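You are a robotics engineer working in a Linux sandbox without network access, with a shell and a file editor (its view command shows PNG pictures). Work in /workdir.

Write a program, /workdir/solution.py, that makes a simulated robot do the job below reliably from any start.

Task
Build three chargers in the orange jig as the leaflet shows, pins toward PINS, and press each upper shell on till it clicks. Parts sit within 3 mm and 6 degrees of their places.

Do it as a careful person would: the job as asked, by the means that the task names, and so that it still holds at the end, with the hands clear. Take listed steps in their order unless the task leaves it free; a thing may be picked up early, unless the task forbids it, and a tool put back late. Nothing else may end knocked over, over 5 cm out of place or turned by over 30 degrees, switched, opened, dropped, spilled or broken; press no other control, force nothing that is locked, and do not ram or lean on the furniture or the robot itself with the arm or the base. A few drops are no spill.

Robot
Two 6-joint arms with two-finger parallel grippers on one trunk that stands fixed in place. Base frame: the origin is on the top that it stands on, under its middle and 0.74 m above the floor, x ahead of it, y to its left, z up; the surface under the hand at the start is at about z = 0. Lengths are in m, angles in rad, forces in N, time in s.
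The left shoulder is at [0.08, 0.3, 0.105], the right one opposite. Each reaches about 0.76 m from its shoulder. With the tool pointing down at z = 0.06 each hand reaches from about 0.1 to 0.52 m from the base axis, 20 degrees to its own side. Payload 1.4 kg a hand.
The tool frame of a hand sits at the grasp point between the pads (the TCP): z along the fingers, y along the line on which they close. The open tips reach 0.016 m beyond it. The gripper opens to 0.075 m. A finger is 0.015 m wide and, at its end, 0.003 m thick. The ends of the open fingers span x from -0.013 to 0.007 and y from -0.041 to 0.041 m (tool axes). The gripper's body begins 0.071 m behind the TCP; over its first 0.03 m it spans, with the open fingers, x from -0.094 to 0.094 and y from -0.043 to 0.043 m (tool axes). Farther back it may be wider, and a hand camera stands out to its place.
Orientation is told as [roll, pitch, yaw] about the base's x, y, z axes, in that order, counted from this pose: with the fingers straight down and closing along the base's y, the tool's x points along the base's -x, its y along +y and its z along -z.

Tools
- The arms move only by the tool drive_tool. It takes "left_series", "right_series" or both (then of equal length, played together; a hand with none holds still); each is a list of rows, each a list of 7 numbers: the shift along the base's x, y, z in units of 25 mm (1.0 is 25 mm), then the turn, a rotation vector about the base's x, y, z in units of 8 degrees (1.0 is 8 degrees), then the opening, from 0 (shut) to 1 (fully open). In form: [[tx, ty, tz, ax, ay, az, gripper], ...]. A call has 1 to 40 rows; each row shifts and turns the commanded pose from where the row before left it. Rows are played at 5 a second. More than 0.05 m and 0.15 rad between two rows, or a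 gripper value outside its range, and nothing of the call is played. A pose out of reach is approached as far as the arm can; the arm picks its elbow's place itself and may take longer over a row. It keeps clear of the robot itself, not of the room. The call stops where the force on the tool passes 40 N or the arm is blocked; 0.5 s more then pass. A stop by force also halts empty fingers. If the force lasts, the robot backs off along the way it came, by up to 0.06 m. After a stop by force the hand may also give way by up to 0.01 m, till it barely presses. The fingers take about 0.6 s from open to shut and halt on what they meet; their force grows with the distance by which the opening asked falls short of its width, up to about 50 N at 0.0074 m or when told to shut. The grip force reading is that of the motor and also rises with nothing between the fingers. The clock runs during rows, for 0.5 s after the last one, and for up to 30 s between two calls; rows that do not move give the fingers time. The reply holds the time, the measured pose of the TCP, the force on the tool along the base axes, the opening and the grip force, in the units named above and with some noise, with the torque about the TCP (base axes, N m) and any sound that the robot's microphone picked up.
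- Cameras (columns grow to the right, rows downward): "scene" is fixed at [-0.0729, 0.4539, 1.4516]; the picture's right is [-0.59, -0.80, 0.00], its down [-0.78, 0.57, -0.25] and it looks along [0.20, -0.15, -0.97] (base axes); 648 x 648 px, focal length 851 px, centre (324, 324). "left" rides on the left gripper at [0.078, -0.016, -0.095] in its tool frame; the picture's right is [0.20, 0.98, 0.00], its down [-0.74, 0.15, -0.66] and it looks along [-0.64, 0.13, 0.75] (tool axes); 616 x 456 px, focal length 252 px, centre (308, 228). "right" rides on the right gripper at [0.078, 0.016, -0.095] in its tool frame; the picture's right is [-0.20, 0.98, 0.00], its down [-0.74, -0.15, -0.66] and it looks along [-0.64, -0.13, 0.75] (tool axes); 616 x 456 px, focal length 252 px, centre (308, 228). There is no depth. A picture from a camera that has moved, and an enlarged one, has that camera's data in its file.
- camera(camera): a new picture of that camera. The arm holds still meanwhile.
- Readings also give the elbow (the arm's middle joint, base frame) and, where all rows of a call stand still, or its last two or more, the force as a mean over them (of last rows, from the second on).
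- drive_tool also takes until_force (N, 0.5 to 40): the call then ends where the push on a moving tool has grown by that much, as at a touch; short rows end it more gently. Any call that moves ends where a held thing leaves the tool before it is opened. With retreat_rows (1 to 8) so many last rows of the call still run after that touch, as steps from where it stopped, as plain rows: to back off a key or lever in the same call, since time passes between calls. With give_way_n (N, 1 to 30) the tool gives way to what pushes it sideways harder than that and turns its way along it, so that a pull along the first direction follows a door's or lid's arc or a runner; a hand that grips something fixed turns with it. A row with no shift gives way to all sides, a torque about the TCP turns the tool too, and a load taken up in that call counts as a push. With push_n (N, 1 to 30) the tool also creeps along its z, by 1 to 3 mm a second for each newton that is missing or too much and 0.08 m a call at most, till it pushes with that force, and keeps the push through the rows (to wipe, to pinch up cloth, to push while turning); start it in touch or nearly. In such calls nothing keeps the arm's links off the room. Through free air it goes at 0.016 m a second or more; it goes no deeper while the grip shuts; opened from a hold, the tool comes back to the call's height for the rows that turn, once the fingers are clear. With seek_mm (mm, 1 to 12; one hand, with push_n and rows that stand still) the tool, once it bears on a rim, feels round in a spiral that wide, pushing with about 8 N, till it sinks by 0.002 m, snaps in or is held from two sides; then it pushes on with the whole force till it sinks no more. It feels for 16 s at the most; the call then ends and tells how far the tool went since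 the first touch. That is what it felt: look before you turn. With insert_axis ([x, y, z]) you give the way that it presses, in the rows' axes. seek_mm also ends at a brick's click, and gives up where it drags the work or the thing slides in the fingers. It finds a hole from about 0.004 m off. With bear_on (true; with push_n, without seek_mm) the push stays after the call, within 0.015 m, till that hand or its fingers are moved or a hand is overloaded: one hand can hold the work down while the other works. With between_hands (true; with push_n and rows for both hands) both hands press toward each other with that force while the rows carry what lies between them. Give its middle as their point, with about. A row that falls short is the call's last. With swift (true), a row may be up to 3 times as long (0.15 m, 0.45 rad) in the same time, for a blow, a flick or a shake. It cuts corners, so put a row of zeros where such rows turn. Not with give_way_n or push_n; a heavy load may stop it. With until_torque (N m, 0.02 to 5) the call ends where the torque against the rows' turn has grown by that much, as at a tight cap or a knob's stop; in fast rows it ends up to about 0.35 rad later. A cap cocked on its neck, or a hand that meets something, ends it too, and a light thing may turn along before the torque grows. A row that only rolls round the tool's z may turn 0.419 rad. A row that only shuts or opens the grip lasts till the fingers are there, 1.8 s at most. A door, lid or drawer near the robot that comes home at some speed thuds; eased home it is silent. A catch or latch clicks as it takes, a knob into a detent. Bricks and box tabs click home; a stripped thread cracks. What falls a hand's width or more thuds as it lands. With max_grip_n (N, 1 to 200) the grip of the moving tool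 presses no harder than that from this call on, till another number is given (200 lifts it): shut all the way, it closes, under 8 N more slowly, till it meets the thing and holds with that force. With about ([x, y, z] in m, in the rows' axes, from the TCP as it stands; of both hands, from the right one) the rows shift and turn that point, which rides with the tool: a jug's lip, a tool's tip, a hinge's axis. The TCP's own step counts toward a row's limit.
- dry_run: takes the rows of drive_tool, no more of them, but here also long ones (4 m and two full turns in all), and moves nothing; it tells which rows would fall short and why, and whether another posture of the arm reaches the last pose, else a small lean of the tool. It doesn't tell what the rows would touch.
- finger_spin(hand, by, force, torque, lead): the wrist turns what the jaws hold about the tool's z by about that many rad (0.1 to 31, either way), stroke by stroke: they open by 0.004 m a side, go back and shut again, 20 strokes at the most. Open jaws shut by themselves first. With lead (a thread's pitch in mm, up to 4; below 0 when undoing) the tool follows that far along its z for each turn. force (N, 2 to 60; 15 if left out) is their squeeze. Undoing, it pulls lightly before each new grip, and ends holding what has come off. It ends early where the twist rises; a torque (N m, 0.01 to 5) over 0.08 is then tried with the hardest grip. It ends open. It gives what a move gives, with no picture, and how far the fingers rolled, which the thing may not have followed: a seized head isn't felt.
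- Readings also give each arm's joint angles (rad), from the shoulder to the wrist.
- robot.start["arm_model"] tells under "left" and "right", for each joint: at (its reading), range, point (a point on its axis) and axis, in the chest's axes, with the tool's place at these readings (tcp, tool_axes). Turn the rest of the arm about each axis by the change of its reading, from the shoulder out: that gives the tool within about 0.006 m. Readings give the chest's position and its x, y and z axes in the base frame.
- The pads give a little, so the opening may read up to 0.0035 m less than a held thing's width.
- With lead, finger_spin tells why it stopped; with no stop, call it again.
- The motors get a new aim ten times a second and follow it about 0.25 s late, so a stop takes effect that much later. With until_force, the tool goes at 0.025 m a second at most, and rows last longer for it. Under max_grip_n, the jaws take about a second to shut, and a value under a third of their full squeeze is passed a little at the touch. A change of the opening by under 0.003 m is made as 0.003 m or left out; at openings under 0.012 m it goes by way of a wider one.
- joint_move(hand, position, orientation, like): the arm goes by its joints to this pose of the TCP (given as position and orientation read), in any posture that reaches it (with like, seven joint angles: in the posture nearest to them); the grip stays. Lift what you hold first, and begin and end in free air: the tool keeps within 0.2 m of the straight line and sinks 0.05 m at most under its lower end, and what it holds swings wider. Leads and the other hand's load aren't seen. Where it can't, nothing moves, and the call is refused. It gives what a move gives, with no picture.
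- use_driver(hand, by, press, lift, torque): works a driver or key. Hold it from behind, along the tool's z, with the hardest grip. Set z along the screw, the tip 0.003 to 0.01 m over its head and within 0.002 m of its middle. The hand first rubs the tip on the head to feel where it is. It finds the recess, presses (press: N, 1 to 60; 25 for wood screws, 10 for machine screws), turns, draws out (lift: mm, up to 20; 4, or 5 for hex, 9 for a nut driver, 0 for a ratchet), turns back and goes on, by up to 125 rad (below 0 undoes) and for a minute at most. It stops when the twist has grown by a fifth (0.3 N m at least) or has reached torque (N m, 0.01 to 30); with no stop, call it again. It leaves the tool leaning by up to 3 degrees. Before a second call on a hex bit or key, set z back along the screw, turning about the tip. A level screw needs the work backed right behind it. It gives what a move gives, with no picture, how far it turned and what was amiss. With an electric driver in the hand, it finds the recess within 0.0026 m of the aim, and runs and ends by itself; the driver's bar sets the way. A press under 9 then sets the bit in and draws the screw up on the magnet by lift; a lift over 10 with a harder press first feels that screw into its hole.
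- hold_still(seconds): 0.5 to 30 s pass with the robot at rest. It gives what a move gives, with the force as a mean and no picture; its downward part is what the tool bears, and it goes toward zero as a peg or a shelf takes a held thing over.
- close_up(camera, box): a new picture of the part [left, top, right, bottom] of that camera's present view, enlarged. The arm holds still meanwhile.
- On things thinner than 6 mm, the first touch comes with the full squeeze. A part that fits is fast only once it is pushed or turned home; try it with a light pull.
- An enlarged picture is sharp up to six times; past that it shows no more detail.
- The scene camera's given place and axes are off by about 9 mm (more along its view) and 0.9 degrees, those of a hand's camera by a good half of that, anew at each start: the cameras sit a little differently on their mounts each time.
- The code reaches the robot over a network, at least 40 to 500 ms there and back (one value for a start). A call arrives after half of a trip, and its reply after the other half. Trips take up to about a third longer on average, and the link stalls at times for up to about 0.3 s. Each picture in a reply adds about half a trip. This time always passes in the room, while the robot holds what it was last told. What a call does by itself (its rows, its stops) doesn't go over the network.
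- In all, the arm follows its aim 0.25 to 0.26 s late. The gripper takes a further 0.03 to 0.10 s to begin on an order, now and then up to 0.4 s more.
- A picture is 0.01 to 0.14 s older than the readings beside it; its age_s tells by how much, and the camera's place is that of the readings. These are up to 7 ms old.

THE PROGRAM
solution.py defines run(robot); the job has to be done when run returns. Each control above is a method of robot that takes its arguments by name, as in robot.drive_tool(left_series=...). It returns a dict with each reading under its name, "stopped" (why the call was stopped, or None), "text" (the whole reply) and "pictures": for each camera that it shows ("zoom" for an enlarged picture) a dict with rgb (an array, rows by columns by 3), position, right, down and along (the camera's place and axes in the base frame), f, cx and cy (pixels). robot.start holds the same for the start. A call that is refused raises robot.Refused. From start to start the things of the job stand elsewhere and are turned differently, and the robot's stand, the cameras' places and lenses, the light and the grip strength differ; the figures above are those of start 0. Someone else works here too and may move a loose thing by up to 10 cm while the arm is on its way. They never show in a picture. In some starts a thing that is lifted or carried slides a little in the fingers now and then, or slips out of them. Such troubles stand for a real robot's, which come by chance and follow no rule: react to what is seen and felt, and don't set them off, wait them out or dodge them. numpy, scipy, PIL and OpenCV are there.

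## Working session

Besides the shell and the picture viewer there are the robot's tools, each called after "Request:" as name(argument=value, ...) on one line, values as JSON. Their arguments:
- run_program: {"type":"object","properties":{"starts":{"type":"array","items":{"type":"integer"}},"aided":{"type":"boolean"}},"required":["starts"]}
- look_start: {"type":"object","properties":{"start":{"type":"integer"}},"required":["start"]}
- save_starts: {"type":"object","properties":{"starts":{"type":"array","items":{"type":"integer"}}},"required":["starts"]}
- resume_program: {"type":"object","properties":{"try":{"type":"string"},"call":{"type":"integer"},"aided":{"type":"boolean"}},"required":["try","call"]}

Start 0 reads:
time_s: 0.0
left_position: [0.3974, 0.296, 0.1104]
left_orientation: [-0.007, 0.014, -0.002]
left_force: [0.0, -0.5, -0.3]
left_torque: [-0.02, 0.0, 0.01]
left_width: 0.075
left_gripper_force: 0.2
left_joint angles: [0.009, 0.442, 0.0, 1.344, 1.37, 1.564, 0.007]
left_elbow: [0.1931, 0.299, 0.3439]
right_position: [0.3977, -0.2965, 0.1209]
right_orientation: [0.007, 0.024, -0.002]
right_force: [-0.5, 1.0, -0.9]
right_torque: [-0.02, -0.01, -0.02]
right_width: 0.075
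right_gripper_force: 0.1
right_joint angles: [0.007, 0.454, 0.0, 1.286, 1.424, 1.564, 0.009]
right_elbow: [0.1958, -0.299, 0.3422]
chest position: [-0.0001, 0.0, 0.1049]
chest axes: [[1.0, 0.0, 0.0], [0.0, 1.0, 0.0], [0.0, 0.0, 1.0]]
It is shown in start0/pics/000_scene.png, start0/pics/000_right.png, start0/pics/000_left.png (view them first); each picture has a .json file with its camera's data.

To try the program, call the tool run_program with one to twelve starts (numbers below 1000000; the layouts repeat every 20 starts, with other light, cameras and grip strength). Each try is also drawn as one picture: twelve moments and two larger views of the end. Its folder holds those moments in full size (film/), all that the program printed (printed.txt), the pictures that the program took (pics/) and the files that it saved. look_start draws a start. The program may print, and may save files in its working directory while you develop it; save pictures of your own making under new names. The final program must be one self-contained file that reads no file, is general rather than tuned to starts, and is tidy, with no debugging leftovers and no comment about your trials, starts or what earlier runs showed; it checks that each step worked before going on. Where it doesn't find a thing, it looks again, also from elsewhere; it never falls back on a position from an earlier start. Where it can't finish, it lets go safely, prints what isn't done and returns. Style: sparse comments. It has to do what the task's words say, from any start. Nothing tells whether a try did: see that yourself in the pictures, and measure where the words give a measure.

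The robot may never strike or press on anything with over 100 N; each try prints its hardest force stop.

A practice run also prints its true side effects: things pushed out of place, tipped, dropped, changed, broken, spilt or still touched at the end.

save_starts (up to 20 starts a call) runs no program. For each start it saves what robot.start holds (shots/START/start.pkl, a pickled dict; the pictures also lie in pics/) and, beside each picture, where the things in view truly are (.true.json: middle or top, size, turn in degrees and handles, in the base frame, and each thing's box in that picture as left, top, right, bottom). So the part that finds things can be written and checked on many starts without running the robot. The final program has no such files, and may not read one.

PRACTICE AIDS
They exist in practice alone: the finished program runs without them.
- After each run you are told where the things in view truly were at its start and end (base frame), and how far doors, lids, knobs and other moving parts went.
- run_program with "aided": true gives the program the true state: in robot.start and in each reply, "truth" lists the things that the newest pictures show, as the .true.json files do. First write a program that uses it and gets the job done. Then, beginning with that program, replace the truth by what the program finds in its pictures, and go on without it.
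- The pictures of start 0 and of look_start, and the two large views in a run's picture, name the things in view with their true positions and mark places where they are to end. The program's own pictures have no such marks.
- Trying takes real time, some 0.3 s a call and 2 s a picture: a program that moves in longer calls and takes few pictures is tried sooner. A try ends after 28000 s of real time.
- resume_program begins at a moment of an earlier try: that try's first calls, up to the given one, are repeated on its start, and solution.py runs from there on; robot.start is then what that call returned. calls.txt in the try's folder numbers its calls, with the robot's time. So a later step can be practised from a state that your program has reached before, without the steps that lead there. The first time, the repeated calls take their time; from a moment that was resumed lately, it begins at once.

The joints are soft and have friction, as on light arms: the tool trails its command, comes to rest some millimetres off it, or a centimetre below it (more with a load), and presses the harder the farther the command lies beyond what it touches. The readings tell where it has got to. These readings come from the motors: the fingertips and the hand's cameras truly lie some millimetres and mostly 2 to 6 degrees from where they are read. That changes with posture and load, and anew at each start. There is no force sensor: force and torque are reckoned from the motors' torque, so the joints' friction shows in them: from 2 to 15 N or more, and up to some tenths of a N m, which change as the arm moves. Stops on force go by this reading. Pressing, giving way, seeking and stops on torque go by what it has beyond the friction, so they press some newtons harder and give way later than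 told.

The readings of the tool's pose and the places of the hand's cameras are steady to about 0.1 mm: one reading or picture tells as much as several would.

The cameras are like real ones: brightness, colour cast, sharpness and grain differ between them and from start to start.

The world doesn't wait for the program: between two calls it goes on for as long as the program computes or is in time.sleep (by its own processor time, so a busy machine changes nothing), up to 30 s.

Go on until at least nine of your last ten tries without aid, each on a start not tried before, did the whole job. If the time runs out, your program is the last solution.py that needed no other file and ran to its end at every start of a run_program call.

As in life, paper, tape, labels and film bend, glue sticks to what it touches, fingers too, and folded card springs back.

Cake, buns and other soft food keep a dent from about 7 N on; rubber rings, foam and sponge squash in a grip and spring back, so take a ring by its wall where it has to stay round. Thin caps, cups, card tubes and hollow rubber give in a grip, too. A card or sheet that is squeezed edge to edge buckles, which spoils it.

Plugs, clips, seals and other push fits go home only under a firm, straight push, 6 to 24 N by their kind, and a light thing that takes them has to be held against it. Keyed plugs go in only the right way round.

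```bash
cd /workdir; ls -laR . | head -50; cat start0/pics/*.json; nproc; free -g; python3 -c "import numpy, scipy, cv2, PIL; print(numpy.__version__, scipy.__version__, cv2.__version__, PIL.__version__)"; python3 --version
```

```text
.:
total 16
drwxr-xr-x  4 agent agent 4096 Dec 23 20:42 .
drwxr-xr-x 22 root  root  4096 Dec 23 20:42 ..
drwxr-xr-x  2 agent agent 4096 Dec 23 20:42 pics
drwxr-xr-x  3 agent agent 4096 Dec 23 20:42 start0

./pics:
total 8
drwxr-xr-x 2 agent agent 4096 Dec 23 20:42 .
drwxr-xr-x 4 agent agent 4096 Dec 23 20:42 ..

./start0:
total 12
drwxr-xr-x 3 agent agent 4096 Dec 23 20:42 .
drwxr-xr-x 4 agent agent 4096 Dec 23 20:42 ..
drwxr-xr-x 2 agent agent 4096 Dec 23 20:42 pics

./start0/pics:
total 1148
drwxr-xr-x 2 agent agent   4096 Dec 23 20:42 .
drwxr-xr-x 3 agent agent   4096 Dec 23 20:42 ..
-rw-r--r-- 1 agent agent    198 Jan  1  1970 000_left.json
-rw-r--r-- 1 agent agent 326908 Jan  1  1970 000_left.png
-rw-r--r-- 1 agent agent    200 Jan  1  1970 000_right.json
-rw-r--r-- 1 agent agent 274806 Jan  1  1970 000_right.png
-rw-r--r-- 1 agent agent    200 Jan  1  1970 000_scene.json
-rw-r--r-- 1 agent agent 545480 Jan  1  1970 000_scene.png
{"position": [0.3208, 0.2821, 0.2061], "right": [-0.2018, 0.9794, -0.003], "down": [0.7475, 0.1559, 0.6458], "along": [0.6329, 0.1281, -0.7635], "f": 251.7, "cx": 308.0, "cy": 228.0, "age_s": 0.017}{"position": [0.3225, -0.2805, 0.2178], "right": [0.2052, 0.9787, 0.0031], "down": [0.7534, -0.1599, 0.6379], "along": [0.6248, -0.1285, -0.7701], "f": 251.7, "cx": 308.0, "cy": 228.0, "age_s": 0.023}{"position": [-0.0729, 0.4539, 1.4516], "right": [-0.5942, -0.8043, 0.0], "down": [-0.7779, 0.5746, -0.2544], "along": [0.2046, -0.1512, -0.9671], "f": 850.9, "cx": 324.0, "cy": 324.0, "age_s": 0.022}2
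               total        used        free      shared  buff/cache   available
Mem:               3           0           3           0           0           3
Swap:              0           0           0
2.3.5 1.16.1 4.12.0 12.3.0
Python 3.13.15
```

View /workdir/start0/pics/000_scene.png

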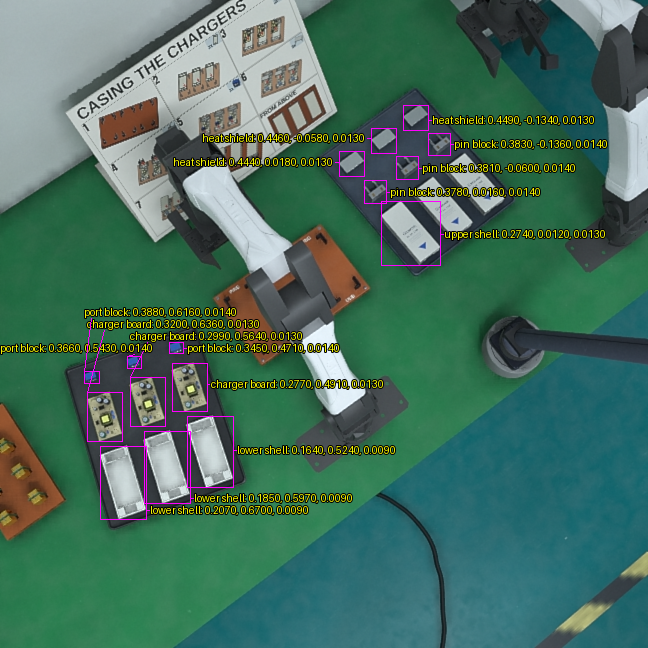

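View /workdir/start0/pics/000_right.png

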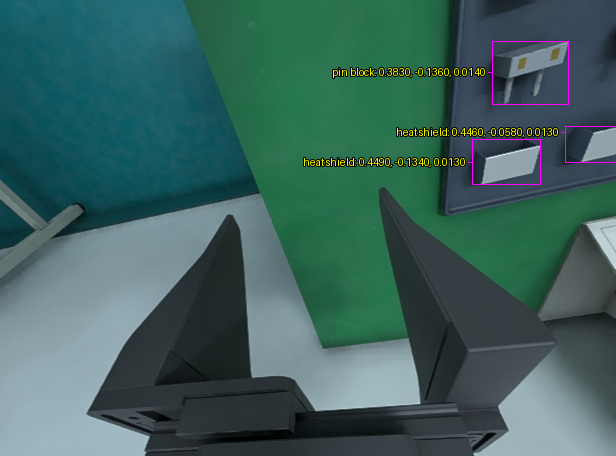

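View /workdir/start0/pics/000_left.png

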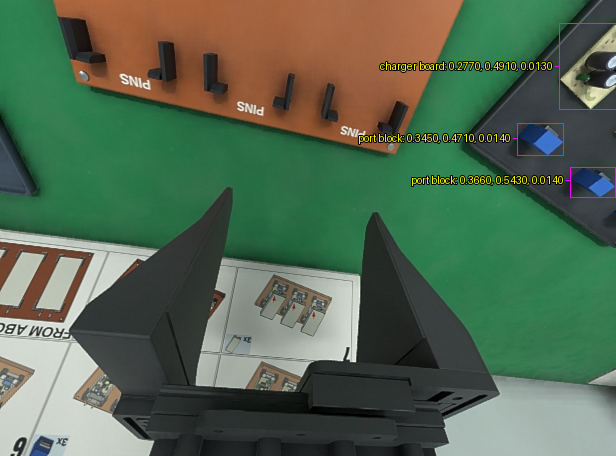

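Request:
save_starts(starts=[0,1,2,3,4,5,6,7,8,9,10,11,12,13,14,15,16,17,18,19])

```text
shots/0: start.pkl, pics/000_scene.true.json, pics/000_right.true.json, pics/000_left.true.json
shots/1: start.pkl, pics/000_scene.true.json, pics/000_right.true.json, pics/000_left.true.json
shots/2: start.pkl, pics/000_scene.true.json, pics/000_right.true.json, pics/000_left.true.json
shots/3: start.pkl, pics/000_scene.true.json, pics/000_right.true.json, pics/000_left.true.json
shots/4: start.pkl, pics/000_scene.true.json, pics/000_right.true.json, pics/000_left.true.json
shots/5: start.pkl, pics/000_scene.true.json, pics/000_right.true.json, pics/000_left.true.json
shots/6: start.pkl, pics/000_scene.true.json, pics/000_right.true.json, pics/000_left.true.json
shots/7: start.pkl, pics/000_scene.true.json, pics/000_right.true.json, pics/000_left.true.json
shots/8: start.pkl, pics/000_scene.true.json, pics/000_right.true.json, pics/000_left.true.json
shots/9: start.pkl, pics/000_scene.true.json, pics/000_right.true.json, pics/000_left.true.json
shots/10: start.pkl, pics/000_scene.true.json, pics/000_right.true.json, pics/000_left.true.json
shots/11: start.pkl, pics/000_scene.true.json, pics/000_right.true.json, pics/000_left.true.json
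shots/12: start.pkl, pics/000_scene.true.json, pics/000_right.true.json, pics/000_left.true.json
shots/13: start.pkl, pics/000_scene.true.json, pics/000_right.true.json, pics/000_left.true.json
shots/14: start.pkl, pics/000_scene.true.json, pics/000_right.true.json, pics/000_left.true.json
shots/15: start.pkl, pics/000_scene.true.json, pics/000_right.true.json, pics/000_left.true.json
shots/16: start.pkl, pics/000_scene.true.json, pics/000_right.true.json, pics/000_left.true.json
shots/17: start.pkl, pics/000_scene.true.json, pics/000_right.true.json, pics/000_left.true.json
shots/18: start.pkl, pics/000_scene.true.json, pics/000_right.true.json, pics/000_left.true.json
shots/19: start.pkl, pics/000_scene.true.json, pics/000_right.true.json, pics/000_left.true.json
```

Request:
look_start(start=1)

```text
time_s: 0.0
left_position: [0.1924, 0.6266, 0.1131]
left_orientation: [0.007, 0.004, 0.002]
left_force: [0.5, 0.1, -0.1]
left_torque: [0.01, -0.01, 0.02]
left_width: 0.075
left_gripper_force: 0.1
left_joint angles: [-1.073, 0.38, 0.0, 1.419, 1.337, 1.578, -1.07]
left_elbow: [0.116, 0.4039, 0.35]
right_position: [0.3978, -0.2959, 0.1205]
right_orientation: [0.007, 0.028, -0.002]
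right_force: [-0.6, 0.6, -0.4]
right_torque: [-0.01, -0.03, 0.0]
right_width: 0.075
right_gripper_force: 0.1
right_joint angles: [0.007, 0.457, 0.0, 1.283, 1.428, 1.564, 0.009]
right_elbow: [0.1969, -0.2989, 0.3419]
chest position: [0.0001, -0.0, 0.1048]
chest axes: [[1.0, 0.0, 0.0], [0.0, 1.0, 0.0], [0.0, 0.0, 1.0]]
pictures: runs/002_start1/pics/000_scene.png, runs/002_start1/pics/000_right.png, runs/002_start1/pics/000_left.png
```

```bash
cd /workdir; ls -R shots/0 runs; cat shots/0/pics/000_scene.true.json | python3 -m json.tool | head -150; python3 -c "
import pickle
d=pickle.load(open('shots/0/start.pkl','rb'))
for k,v in d.items():
    if k=='pictures':
        for c,p in v.items(): print(c,{a:(b.shape if a=='rgb' else b) for a,b in p.items()})
    else: print(k,v)
"
```

```text
runs:
002_start1

runs/002_start1:
pics

runs/002_start1/pics:
000_left.json
000_left.png
000_right.json
000_right.png
000_scene.json
000_scene.png

shots/0:
pics
start.pkl

shots/0/pics:
000_left.json
000_left.png
000_left.true.json
000_right.json
000_right.png
000_right.true.json
000_scene.json
000_scene.png
000_scene.true.json
{
    "time_s": 0.0,
    "things": [
        {
            "name": "lower shell",
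            "centre": [
                0.164,
                0.524,
                0.009
            ],
            "size": [
                0.046,
                0.111,
                0.01
            ],
            "yaw": -107.0,
            "tilt": 0,
            "foot_top_z": [
                0.004,
                0.014
            ],
            "box": [
                187,
                416,
                233,
                487
            ]
        },
        {
            "name": "charger board",
            "centre": [
                0.277,
                0.491,
                0.013
            ],
            "size": [
                0.04,
                0.076,
                0.018
            ],
            "yaw": -107.0,
            "tilt": 0,
            "foot_top_z": [
                0.004,
                0.022
            ],
            "box": [
                172,
                363,
                207,
                411
            ]
        },
        {
            "name": "pin block",
            "centre": [
                0.378,
                0.016,
                0.014
            ],
            "size": [
                0.032,
                0.031,
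                0.02
            ],
            "yaw": -88.0,
            "tilt": 0,
            "foot_top_z": [
                0.004,
                0.024
            ],
            "box": [
                364,
                180,
                386,
                203
            ]
        },
        {
            "name": "port block",
            "centre": [
                0.345,
                0.471,
                0.014
            ],
            "size": [
                0.018,
                0.014,
                0.02
            ],
            "yaw": -107.0,
            "tilt": 0,
            "foot_top_z": [
                0.004,
                0.024
            ],
            "box": [
                169,
                342,
                183,
                353
            ]
        },
        {
            "name": "heat shield",
            "centre": [
                0.444,
                0.018,
                0.013
            ],
            "size": [
                0.04,
                0.024,
                0.017
            ],
            "yaw": -88.0,
            "tilt": 0,
            "foot_top_z": [
                0.004,
                0.021
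            ],
            "box": [
                339,
                151,
                364,
                176
            ]
        },
        {
            "name": "lower shell",
            "centre": [
                0.185,
                0.597,
                0.009
            ],
            "size": [
                0.046,
                0.111,
                0.01
            ],
            "yaw": -107.0,
            "tilt": 0,
            "foot_top_z": [
                0.004,
                0.014
            ],
            "box": [
                144,
                431,
                190,
stopped None
text time_s: 0.0
left_position: [0.3974, 0.296, 0.1104]
left_orientation: [-0.007, 0.014, -0.002]
left_force: [0.0, -0.5, -0.3]
left_torque: [-0.02, 0.0, 0.01]
left_width: 0.075
left_gripper_force: 0.2
left_joint angles: [0.009, 0.442, 0.0, 1.344, 1.37, 1.564, 0.007]
left_elbow: [0.1931, 0.299, 0.3439]
right_position: [0.3977, -0.2965, 0.1209]
right_orientation: [0.007, 0.024, -0.002]
right_force: [-0.5, 1.0, -0.9]
right_torque: [-0.02, -0.01, -0.02]
right_width: 0.075
right_gripper_force: 0.1
right_joint angles: [0.007, 0.454, 0.0, 1.286, 1.424, 1.564, 0.009]
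right_elbow: [0.1958, -0.299, 0.3422]
chest position: [-0.0001, 0.0, 0.1049]
chest axes: [[1.0, 0.0, 0.0], [0.0, 1.0, 0.0], [0.0, 0.0, 1.0]]
time_s 0.0
left_position [0.3974, 0.296, 0.1104]
left_orientation [-0.007, 0.014, -0.002]
left_force [0.0, -0.5, -0.3]
left_torque [-0.02, 0.0, 0.01]
left_width 0.075
left_gripper_force 0.2
left_joint angles [0.009, 0.442, 0.0, 1.344, 1.37, 1.564, 0.007]
left_elbow [0.1931, 0.299, 0.3439]
right_position [0.3977, -0.2965, 0.1209]
right_orientation [0.007, 0.024, -0.002]
right_force [-0.5, 1.0, -0.9]
right_torque [-0.02, -0.01, -0.02]
right_width 0.075
right_gripper_force 0.1
right_joint angles [0.007, 0.454, 0.0, 1.286, 1.424, 1.564, 0.009]
right_elbow [0.1958, -0.299, 0.3422]
chest position [-0.0001, 0.0, 0.1049]
chest axes [[1.0, 0.0, 0.0], [0.0, 1.0, 0.0], [0.0, 0.0, 1.0]]
scene {'position': array([-0.0729,  0.4539,  1.4516]), 'right': array([-0.5942, -0.8043,  0.    ]), 'down': array([-0.7779,  0.5746, -0.2544]), 'along': array([ 0.2046, -0.1512, -0.9671]), 'f': 850.9, 'cx': 324.0, 'cy': 324.0, 'age_s': 0.022, 'rgb': (648, 648, 3)}
right {'position': array([ 0.3225, -0.2805,  0.2178]), 'right': array([0.2052, 0.9787, 0.0031]), 'down': array([ 0.7534, -0.1599,  0.6379]), 'along': array([ 0.6248, -0.1285, -0.7701]), 'f': 251.7, 'cx': 308.0, 'cy': 228.0, 'age_s': 0.023, 'rgb': (456, 616, 3)}
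left {'position': array([0.3208, 0.2821, 0.2061]), 'right': array([-0.2018,  0.9794, -0.003 ]), 'down': array([0.7475, 0.1559, 0.6458]), 'along': array([ 0.6329,  0.1281, -0.7635]), 'f': 251.7, 'cx': 308.0, 'cy': 228.0, 'age_s': 0.017, 'rgb': (456, 616, 3)}
arm_model {'left': {'at': [0.0082, 0.44104, 0.0, 1.3446, 1.37008, 1.56434, 0.00716], 'range': [[-2.58309, 3.01942], [-1.53589, 2.05949], [0.0, 0.0], [0.03491, 3.05433], [-1.53589, 1.53589], [0.03491, 3.10669], [-2.05949, 2.05949]], 'point': [[0.06, 0.3, -0.0409], [0.08, 0.2998, 0.0], [0.08, 0.2998, 0.0], [0.1927, 0.2989, 0.2388], [0.4448, 0.2968, 0.2452], [0.4833, 0.2965, 0.1706], [0.4433, 0.2966, 0.1359]], 'axis': [[0.0, 0.0, -1.0], [0.0083, 1.0, 0.0], [0.0, 0.0, 0.0], [0.0083, 1.0, 0.0], [0.0083, 1.0, 0.0], [0.9999, -0.0083, -0.0141], [0.0141, 0.0063, 0.9999]], 'slides': [False, False, False, False, False, False, False], 'tcp': [0.3975, 0.2958, 0.0055], 'tool_axes': [[-0.9999, 0.0011, 0.0141], [0.001, 1.0, -0.0063], [-0.0141, -0.0063, -0.9999]]}, 'right': {'at': [0.00611, 0.45448, 0.0, 1.28631, 1.42489, 1.56312, 0.0082], 'range': [[-2.58309, 3.01942], [-1.53589, 2.05949], [0.0, 0.0], [0.03491, 3.05433], [-1.53589, 1.53589], [0.03491, 3.10669], [-2.05949, 2.05949]], 'point': [[0.06, -0.3, -0.0409], [0.08, -0.2999, 0.0], [0.08, -0.2999, 0.0], [0.1959, -0.2991, 0.2372], [0.4475, -0.2976, 0.2549], [0.4852, -0.2974, 0.18], [0.4449, -0.2974, 0.1456]], 'axis': [[0.0, 0.0, 1.0], [-0.0061, 1.0, 0.0], [0.0, 0.0, 0.0], [-0.0061, 1.0, 0.0], [-0.0061, 1.0, 0.0], [-0.9997, -0.0061, 0.0242], [-0.0242, 0.0075, -0.9997]], 'slides': [False, False, False, False, False, False, False], 'tcp': [0.3977, -0.2963, 0.0157], 'tool_axes': [[-0.9997, 0.0021, 0.0242], [0.0023, 1.0, 0.0074], [-0.0242, 0.0075, -0.9997]]}}
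```

```bash
cd /workdir; mkdir -p tmp; python3 -c "
import pickle, numpy as np
from PIL import Image
for g in range(4):
    ims=[]
    for s in range(g*6,min(20,g*6+6)):
        d=pickle.load(open(f'shots/{s}/start.pkl','rb'))
        ims.append(d['pictures']['scene']['rgb'])
    while len(ims)<6: ims.append(np.zeros_like(ims[0]))
    Image.fromarray(np.vstack([np.hstack(ims[:3]),np.hstack(ims[3:])])).save(f'tmp/sc{g}.png')
"
```

```text
(no output)
```

View /workdir/tmp/sc0.png

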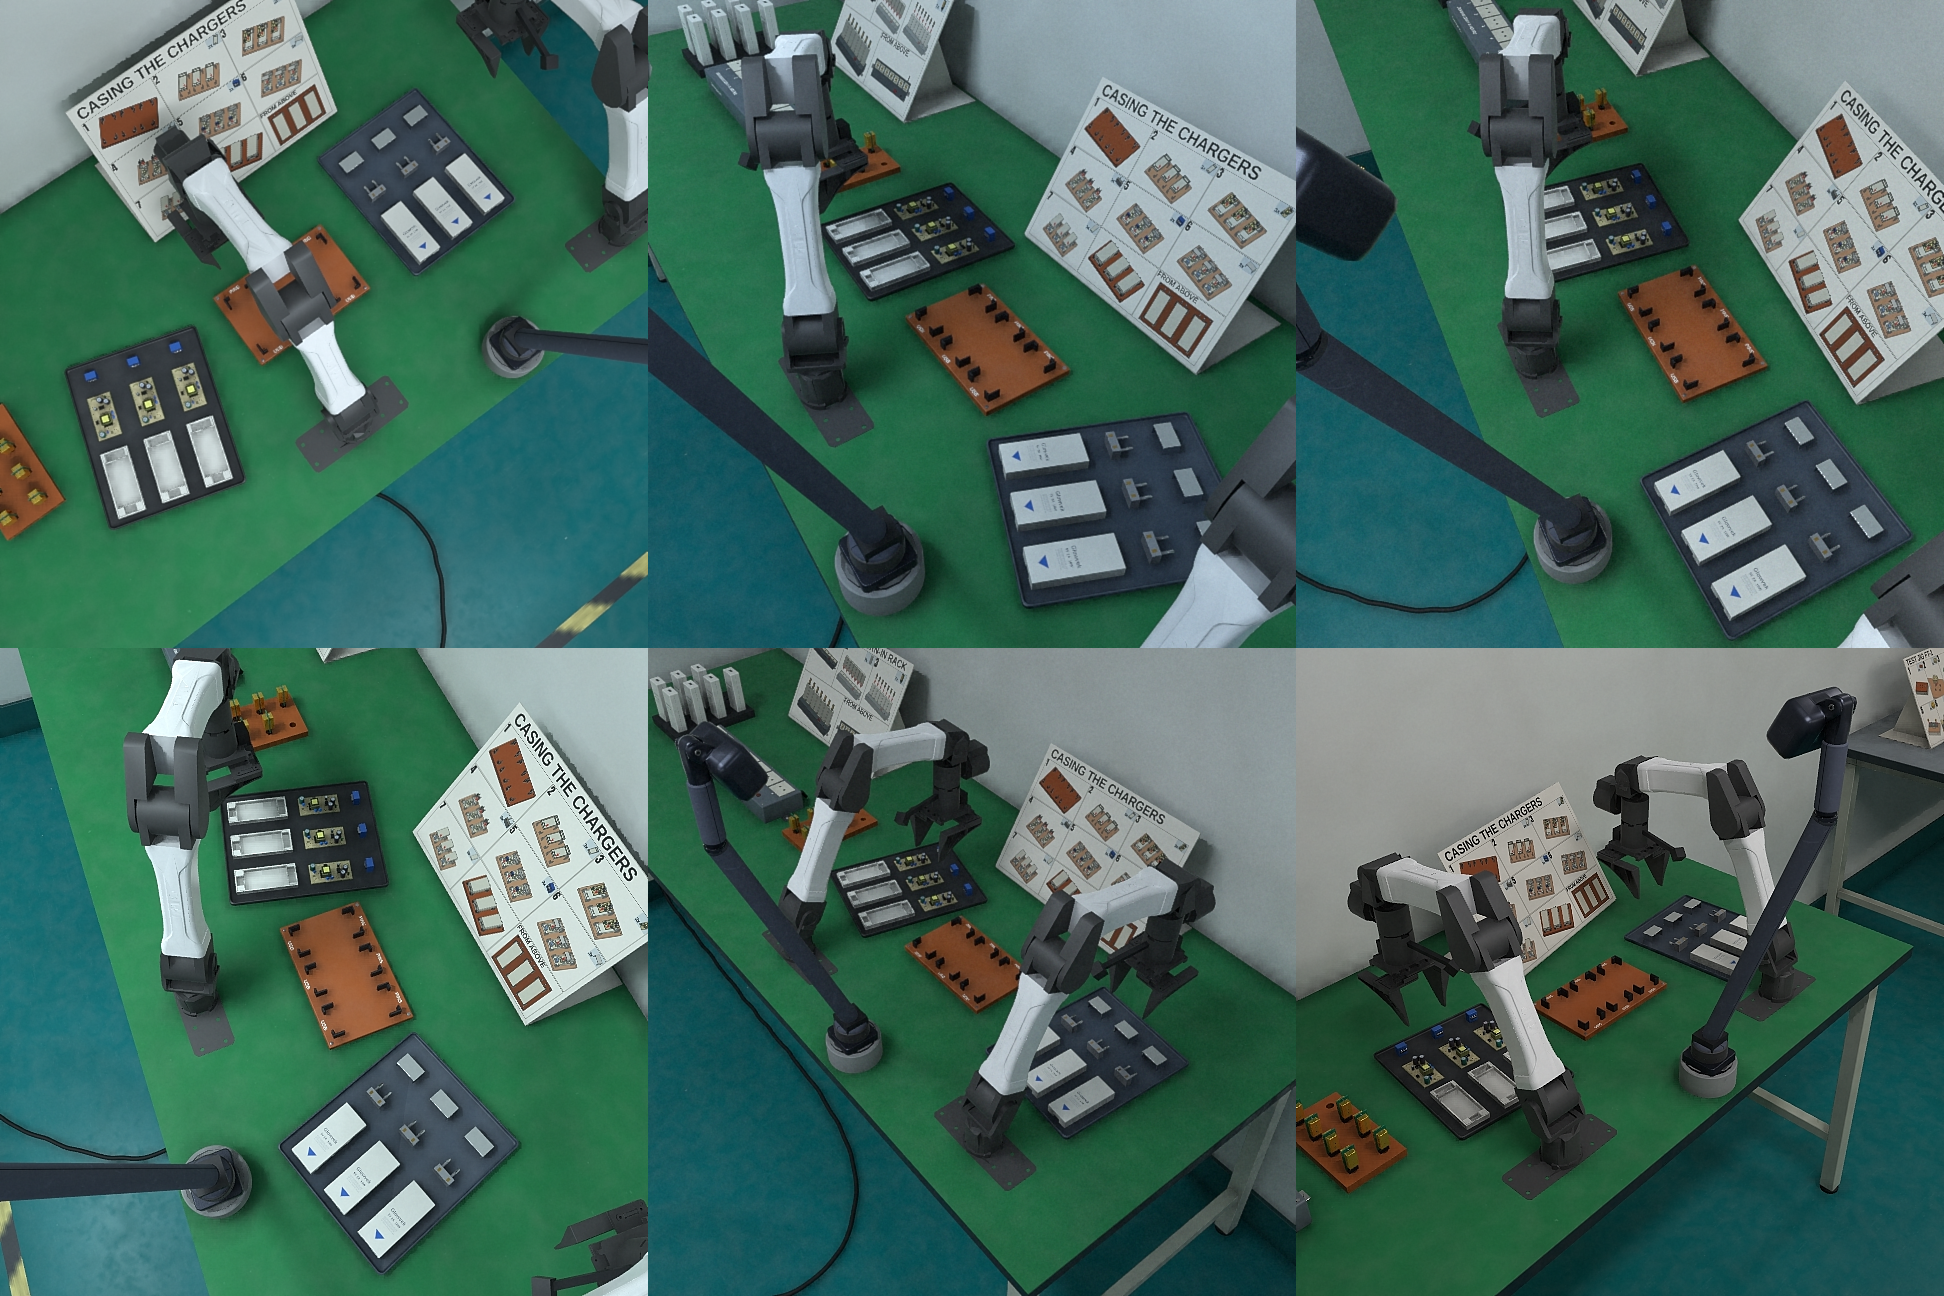

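View /workdir/tmp/sc1.png

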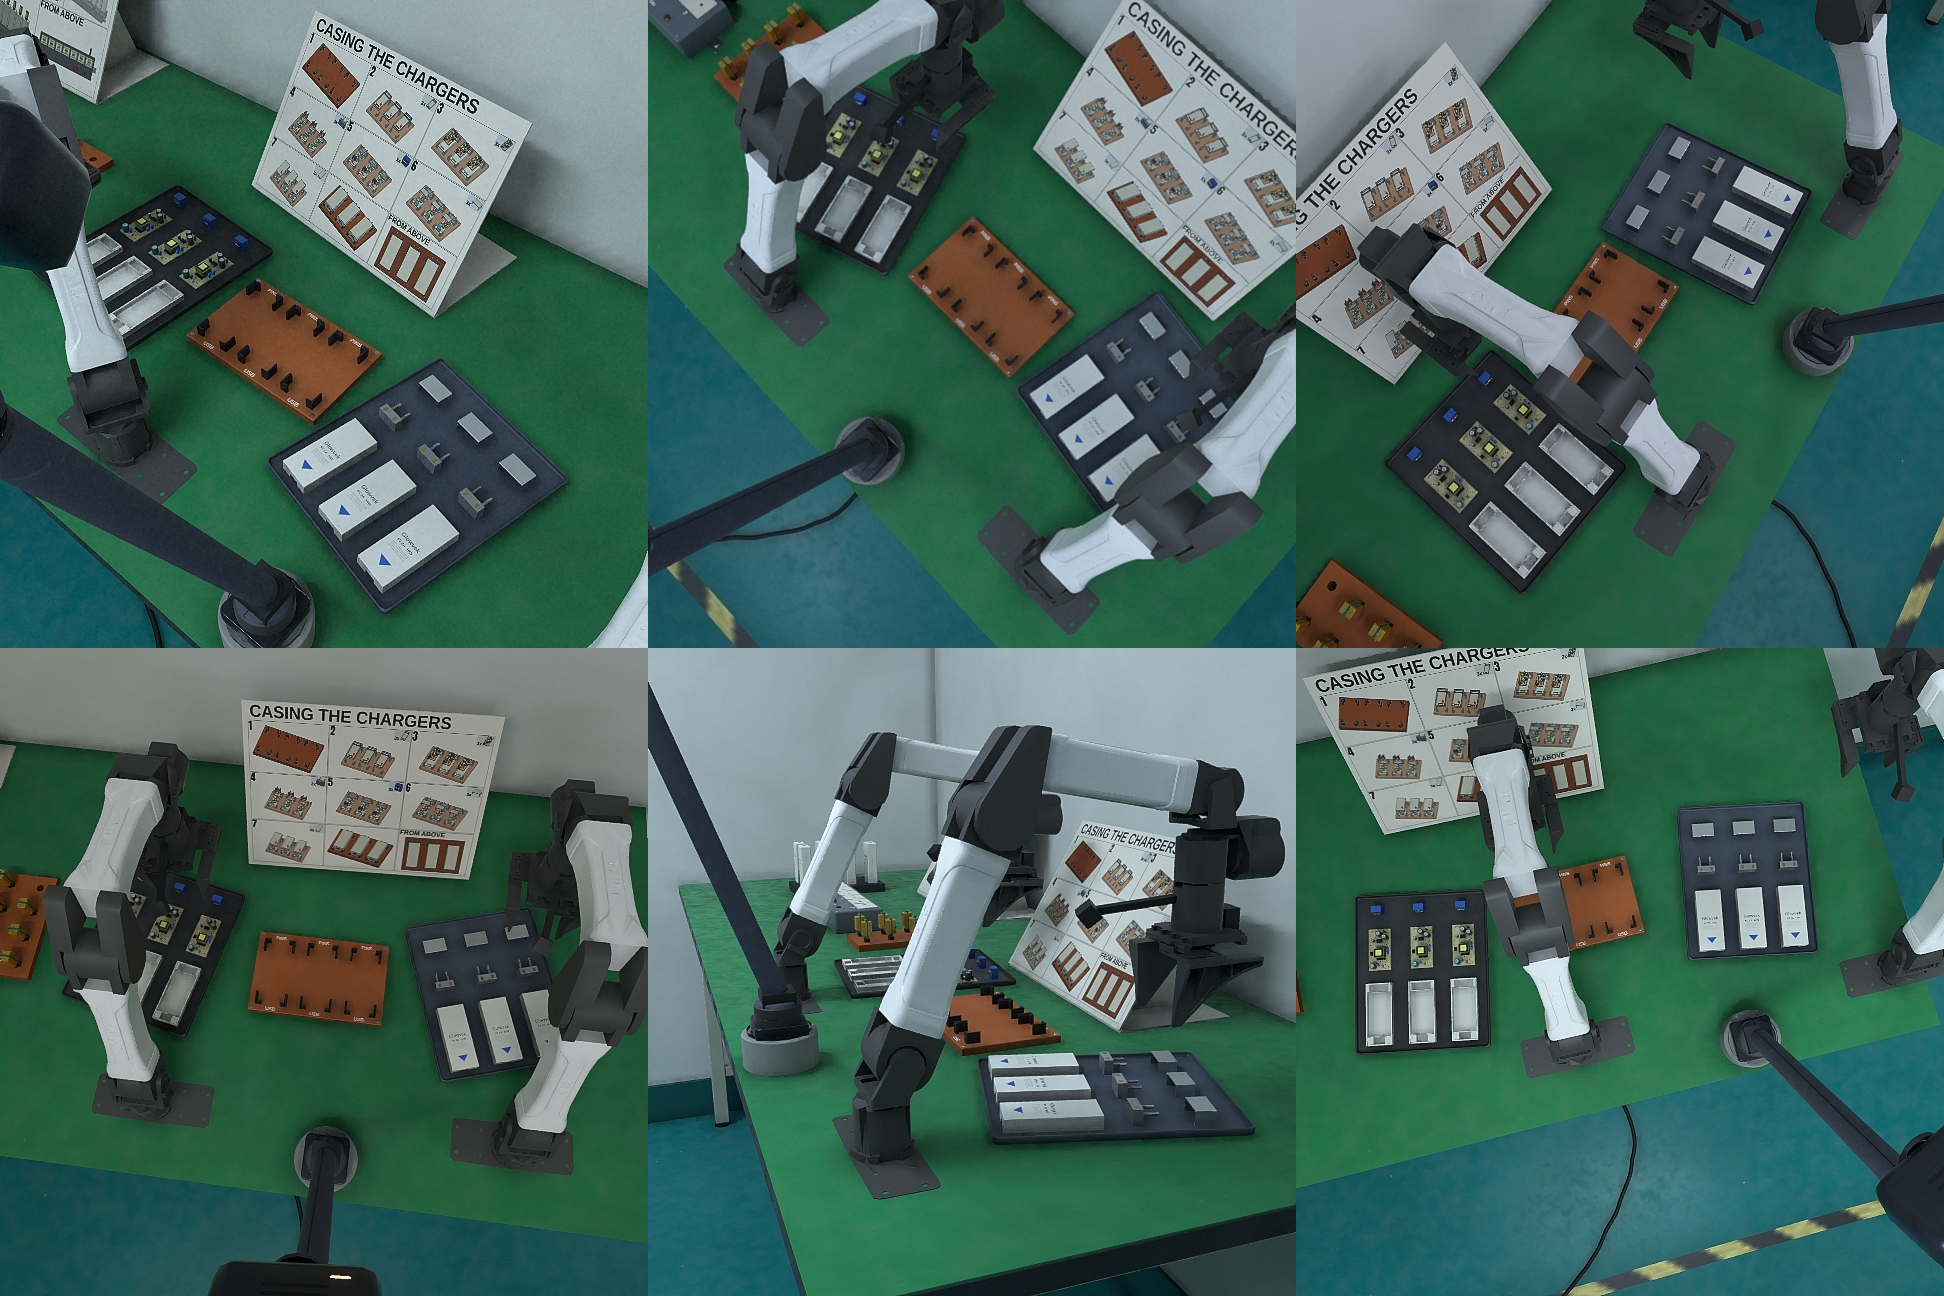

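```bash
cd /workdir; python3 -c "
import json,pickle
for s in range(20):
    t=json.load(open(f'shots/{s}/pics/000_scene.true.json'))
    d=pickle.load(open(f'shots/{s}/start.pkl','rb'))
    if s<2:
        print(t.keys())
        for th in t['things']: print({k:v for k,v in th.items() if k!='box'})
    print(s,d['left_position'],d['right_position'],d['pictures']['scene']['position'],d['pictures']['scene']['f'],d['pictures']['left']['f'], set(th['name'] for th in t['things'])-{'lower shell','upper shell','pin block','port block','heat shield','charger board'})
"
```

```text
dict_keys(['time_s', 'things'])
{'name': 'lower shell', 'centre': [0.164, 0.524, 0.009], 'size': [0.046, 0.111, 0.01], 'yaw': -107.0, 'tilt': 0, 'foot_top_z': [0.004, 0.014]}
{'name': 'charger board', 'centre': [0.277, 0.491, 0.013], 'size': [0.04, 0.076, 0.018], 'yaw': -107.0, 'tilt': 0, 'foot_top_z': [0.004, 0.022]}
{'name': 'pin block', 'centre': [0.378, 0.016, 0.014], 'size': [0.032, 0.031, 0.02], 'yaw': -88.0, 'tilt': 0, 'foot_top_z': [0.004, 0.024]}
{'name': 'port block', 'centre': [0.345, 0.471, 0.014], 'size': [0.018, 0.014, 0.02], 'yaw': -107.0, 'tilt': 0, 'foot_top_z': [0.004, 0.024]}
{'name': 'heat shield', 'centre': [0.444, 0.018, 0.013], 'size': [0.04, 0.024, 0.017], 'yaw': -88.0, 'tilt': 0, 'foot_top_z': [0.004, 0.021]}
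{'name': 'lower shell', 'centre': [0.185, 0.597, 0.009], 'size': [0.046, 0.111, 0.01], 'yaw': -107.0, 'tilt': 0, 'foot_top_z': [0.004, 0.014]}
{'name': 'charger board', 'centre': [0.299, 0.564, 0.013], 'size': [0.04, 0.076, 0.018], 'yaw': -107.0, 'tilt': 0, 'foot_top_z': [0.004, 0.022]}
{'name': 'pin block', 'centre': [0.381, -0.06, 0.014], 'size': [0.032, 0.031, 0.02], 'yaw': -88.0, 'tilt': 0, 'foot_top_z': [0.004, 0.024]}
{'name': 'port block', 'centre': [0.366, 0.543, 0.014], 'size': [0.018, 0.014, 0.02], 'yaw': -107.0, 'tilt': 0, 'foot_top_z': [0.004, 0.024]}
{'name': 'heat shield', 'centre': [0.446, -0.058, 0.013], 'size': [0.04, 0.024, 0.017], 'yaw': -88.0, 'tilt': 0, 'foot_top_z': [0.004, 0.021]}
{'name': 'lower shell', 'centre': [0.207, 0.67, 0.009], 'size': [0.046, 0.111, 0.01], 'yaw': -107.0, 'tilt': 0, 'foot_top_z': [0.004, 0.014]}
{'name': 'charger board', 'centre': [0.32, 0.636, 0.013], 'size': [0.04, 0.076, 0.018], 'yaw': -107.0, 'tilt': 0, 'foot_top_z': [0.004, 0.022]}
{'name': 'pin block', 'centre': [0.383, -0.136, 0.014], 'size': [0.032, 0.031, 0.02], 'yaw': -88.0, 'tilt': 0, 'foot_top_z': [0.004, 0.024]}
{'name': 'port block', 'centre': [0.388, 0.616, 0.014], 'size': [0.018, 0.014, 0.02], 'yaw': -107.0, 'tilt': 0, 'foot_top_z': [0.004, 0.024]}
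{'name': 'heat shield', 'centre': [0.449, -0.134, 0.013], 'size': [0.04, 0.024, 0.017], 'yaw': -88.0, 'tilt': 0, 'foot_top_z': [0.004, 0.021]}
{'name': 'upper shell', 'centre': [0.274, 0.012, 0.013], 'size': [0.046, 0.111, 0.017], 'yaw': -88.0, 'tilt': 0, 'foot_top_z': [0.004, 0.021]}
0 [0.3974, 0.296, 0.1104] [0.3977, -0.2965, 0.1209] [-0.0729  0.4539  1.4516] 850.9 251.7 set()
dict_keys(['time_s', 'things'])
{'name': 'lower shell', 'centre': [0.275, 0.479, 0.009], 'size': [0.046, 0.111, 0.01], 'yaw': -92.0, 'tilt': 0, 'foot_top_z': [0.004, 0.014]}
{'name': 'charger board', 'centre': [0.393, 0.474, 0.013], 'size': [0.04, 0.076, 0.018], 'yaw': -92.0, 'tilt': 0, 'foot_top_z': [0.004, 0.022]}
{'name': 'pin block', 'centre': [0.351, -0.014, 0.014], 'size': [0.032, 0.031, 0.02], 'yaw': -113.0, 'tilt': 0, 'foot_top_z': [0.004, 0.024]}
{'name': 'port block', 'centre': [0.463, 0.471, 0.014], 'size': [0.018, 0.014, 0.02], 'yaw': -92.0, 'tilt': 0, 'foot_top_z': [0.004, 0.024]}
{'name': 'heat shield', 'centre': [0.411, -0.039, 0.013], 'size': [0.04, 0.024, 0.017], 'yaw': -113.0, 'tilt': 0, 'foot_top_z': [0.004, 0.021]}
{'name': 'lower shell', 'centre': [0.278, 0.555, 0.009], 'size': [0.046, 0.111, 0.01], 'yaw': -92.0, 'tilt': 0, 'foot_top_z': [0.004, 0.014]}
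{'name': 'charger board', 'centre': [0.396, 0.55, 0.013], 'size': [0.04, 0.076, 0.018], 'yaw': -92.0, 'tilt': 0, 'foot_top_z': [0.004, 0.022]}
{'name': 'pin block', 'centre': [0.321, -0.084, 0.014], 'size': [0.032, 0.031, 0.02], 'yaw': -113.0, 'tilt': 0, 'foot_top_z': [0.004, 0.024]}
{'name': 'port block', 'centre': [0.466, 0.547, 0.014], 'size': [0.018, 0.014, 0.02], 'yaw': -92.0, 'tilt': 0, 'foot_top_z': [0.004, 0.024]}
{'name': 'heat shield', 'centre': [0.381, -0.109, 0.013], 'size': [0.04, 0.024, 0.017], 'yaw': -113.0, 'tilt': 0, 'foot_top_z': [0.004, 0.021]}
{'name': 'lower shell', 'centre': [0.281, 0.631, 0.009], 'size': [0.046, 0.111, 0.01], 'yaw': -92.0, 'tilt': 0, 'foot_top_z': [0.004, 0.014]}
{'name': 'charger board', 'centre': [0.399, 0.626, 0.013], 'size': [0.04, 0.076, 0.018], 'yaw': -92.0, 'tilt': 0, 'foot_top_z': [0.004, 0.022]}
{'name': 'pin block', 'centre': [0.291, -0.154, 0.014], 'size': [0.032, 0.031, 0.02], 'yaw': -113.0, 'tilt': 0, 'foot_top_z': [0.004, 0.024]}
{'name': 'port block', 'centre': [0.469, 0.623, 0.014], 'size': [0.018, 0.014, 0.02], 'yaw': -92.0, 'tilt': 0, 'foot_top_z': [0.004, 0.024]}
{'name': 'heat shield', 'centre': [0.352, -0.179, 0.013], 'size': [0.04, 0.024, 0.017], 'yaw': -113.0, 'tilt': 0, 'foot_top_z': [0.004, 0.021]}
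{'name': 'upper shell', 'centre': [0.255, 0.027, 0.013], 'size': [0.046, 0.111, 0.017], 'yaw': -113.0, 'tilt': 0, 'foot_top_z': [0.004, 0.021]}
1 [0.1924, 0.6266, 0.1131] [0.3978, -0.2959, 0.1205] [-0.1378 -0.4081  0.8101] 728.4 251.7 set()
2 [0.1891, 0.6284, 0.1129] [0.3977, -0.2965, 0.1208] [-0.0783 -0.3406  0.9262] 697.9 251.7 set()
3 [0.1887, 0.6282, 0.1119] [0.3985, -0.2964, 0.1207] [ 0.0922 -0.1547  1.0526] 667.5 251.7 set()
4 [0.3974, 0.2957, 0.1085] [0.3972, -0.296, 0.1207] [-0.502  -0.9641  1.2569] 890.2 251.7 set()
5 [0.3975, 0.296, 0.1196] [0.3959, -0.2964, 0.1247] [-0.7038  0.9884  1.04  ] 890.2 251.7 set()
6 [0.1877, 0.6285, 0.1136] [0.3969, -0.2962, 0.121] [-0.2282 -0.2677  0.859 ] 801.8 251.7 set()
7 [0.3966, 0.2957, 0.1153] [0.3978, -0.2959, 0.1208] [ 0.076  -0.1414  1.0469] 654.6 251.7 set()
8 [0.3968, 0.2962, 0.1154] [0.3974, -0.2961, 0.1206] [0.0972 0.4001 1.0192] 643.1 251.7 set()
9 [0.3969, 0.2967, 0.1154] [0.3973, -0.2965, 0.1209] [-0.0344 -0.0063  1.0376] 614.9 251.7 set()
10 [0.397, 0.2962, 0.1176] [0.3953, -0.2958, 0.1232] [-0.1543 -1.1622  0.4446] 890.2 251.7 set()
11 [0.3981, 0.2964, 0.1042] [0.3995, -0.296, 0.1271] [0.0443 0.2315 1.1209] 619.7 251.7 set()
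12 [0.3935, 0.2957, 0.1151] [0.3988, -0.2959, 0.1202] [-0.3331 -1.0607  0.6688] 890.2 251.7 set()
13 [0.3971, 0.2955, 0.1152] [0.3969, -0.2961, 0.1206] [ 0.0651 -0.0359  1.0401] 742.3 251.7 set()
14 [0.2205, 0.5111, 0.1146] [0.3973, -0.2963, 0.1206] [ 0.02   -0.0966  1.0487] 552.8 251.7 set()
15 [0.1886, 0.6285, 0.1179] [0.3974, -0.2966, 0.1261] [-0.0854 -0.4165  0.8612] 744.9 251.7 set()
16 [0.1884, 0.6284, 0.1128] [0.3972, -0.2961, 0.1205] [-0.4418 -0.6601  0.8952] 795.6 251.7 set()
17 [0.3938, 0.2964, 0.1155] [0.3981, -0.2961, 0.1206] [0.02   0.3117 1.0591] 613.4 251.7 set()
18 [0.3968, 0.2959, 0.115] [0.3982, -0.2961, 0.1205] [ 0.0124 -0.0432  1.051 ] 627.0 251.7 set()
19 [0.3976, 0.2954, 0.1141] [0.3975, -0.2955, 0.1204] [-0.3361  0.8017  0.9282] 890.2 251.7 set()
```

```bash
cd /workdir; python3 -c "
import pickle, numpy as np
from PIL import Image
ims=[]
for s in range(12,20):
    d=pickle.load(open(f'shots/{s}/start.pkl','rb'))
    ims.append(np.array(Image.fromarray(d['pictures']['scene']['rgb']).resize((486,486),Image.LANCZOS)))
Image.fromarray(np.vstack([np.hstack(ims[:4]),np.hstack(ims[4:])])).save(f'tmp/sc2.png')
import json
for s in range(20):
    t=json.load(open(f'shots/{s}/pics/000_scene.true.json'))
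    o=[]
    for n in ['lower shell','port block','upper shell','heat shield']:
        c=[th for th in t['things'] if th['name']==n]
        if c: o.append(f'{n[:5]} n{len(c)} {np.round(np.mean([x[\"centre\"][:2] for x in c],0),3)} {c[0][\"yaw\"]+90:.0f}')
    print(s,' | '.join(o))
"
cat > solution.py <<'EOF'
import numpy as np
from PIL import Image
def run(robot):
    print(robot.start.get('truth'))
    r=robot.close_up(camera='scene',box=[230,40,520,240])
    print(r['text'])
    Image.fromarray(r['pictures']['zoom']['rgb']).save('z0.png')
    print({k:v for k,v in r['pictures']['zoom'].items() if k!='rgb'}, r['pictures']['zoom']['rgb'].shape)
    i=0
    for y in range(3):
        for x in range(3):
            cx=288+x*77-y*2; cy=100+y*47+x*6
            r=robot.close_up(camera='scene',box=[cx-48,cy-32,cx+48,cy+32])
            Image.fromarray(r['pictures']['zoom']['rgb']).save(f'p{i}.png'); i+=1
    print({k:v for k,v in r['pictures']['zoom'].items() if k!='rgb'}, r['pictures']['zoom']['rgb'].shape)
    print(dir(robot))
EOF
```

```text
0 lower n3 [0.185 0.597] -17 | port  n3 [0.366 0.543] -17 | upper n1 [0.274 0.012] 2 | heat  n3 [ 0.446 -0.058] 2
1 lower n3 [0.278 0.555] -2 | port  n3 [0.466 0.547] -2 | upper n1 [0.255 0.027] -23 | heat  n3 [ 0.381 -0.109] -23
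2 lower n3 [0.192 0.556] -5 | port  n3 [0.38 0.54] -5 | upper n1 [0.188 0.006] 2 | heat  n3 [ 0.36  -0.064] 2
3 lower n3 [0.262 0.546] -13 | port  n3 [0.446 0.503] -13 | upper n1 [0.179 0.   ] 19 | heat  n3 [ 0.365 -0.018] 19
4 lower n3 [0.281 0.346] -15 | port  n3 [0.464 0.297] -15 | upper n1 [ 0.25  -0.198] -4 | heat  n3 [ 0.414 -0.287] -4
5 lower n3 [0.255 0.264] -6 | port  n3 [0.443 0.246] -6 | upper n1 [ 0.208 -0.304] 4 | heat  n3 [ 0.383 -0.367] 4
6 lower n3 [0.238 0.529] -5 | port  n3 [0.426 0.513] -5 | upper n1 [0.207 0.083] -15 | heat  n3 [ 0.351 -0.035] -15
7 lower n3 [0.237 0.328] 18 | port  n3 [0.416 0.386] 18 | upper n1 [ 0.287 -0.141] -10 | heat  n3 [ 0.442 -0.244] -10
8 lower n3 [0.232 0.43 ] -8 | port  n3 [0.419 0.404] -8 | upper n1 [ 0.186 -0.044] 3 | heat  n3 [ 0.36 -0.11] 3
9 lower n3 [0.263 0.37 ] -12 | port  n3 [0.447 0.331] -12 | upper n1 [ 0.228 -0.199] 17 | heat  n3 [ 0.412 -0.221] 17
10 lower n3 [0.232 0.363] -5 | port  n3 [0.42  0.348] -5 | upper n1 [ 0.295 -0.166] -17 | heat  n3 [ 0.436 -0.287] -17
11 lower n3 [0.188 0.555] -11 | port  n3 [0.373 0.521] -11 | upper n1 [0.224 0.012] -10 | heat  n3 [ 0.378 -0.094] -10
12 lower n3 [0.274 0.193] 20 | port  n3 [0.451 0.259] 20 | upper n1 [ 0.22  -0.315] 1 | heat  n3 [ 0.391 -0.387] 1
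13 lower n3 [0.235 0.304] 8 | port  n3 [0.421 0.332] 8 | upper n1 [ 0.216 -0.174] 13 | heat  n3 [ 0.399 -0.21 ] 13
14 lower n3 [0.224 0.476] -9 | port  n3 [0.41  0.447] -9 | upper n1 [ 0.262 -0.103] 2 | heat  n3 [ 0.435 -0.173] 2
15 lower n3 [0.202 0.527] 7 | port  n3 [0.389 0.55 ] 7 | upper n1 [0.192 0.058] -17 | heat  n3 [ 0.332 -0.066] -17
16 lower n3 [0.212 0.503] 29 | port  n3 [0.377 0.593] 29 | upper n1 [0.245 0.053] 4 | heat  n3 [ 0.42  -0.009] 4
17 lower n3 [0.231 0.439] -15 | port  n3 [0.413 0.39 ] -15 | upper n1 [ 0.283 -0.121] 4 | heat  n3 [ 0.457 -0.186] 4
18 lower n3 [0.266 0.297] 13 | port  n3 [0.45  0.337] 13 | upper n1 [ 0.26  -0.212] -12 | heat  n3 [ 0.41  -0.323] -12
19 lower n3 [0.249 0.3  ] -12 | port  n3 [0.434 0.261] -12 | upper n1 [ 0.243 -0.297] 14 | heat  n3 [ 0.426 -0.328] 14
```

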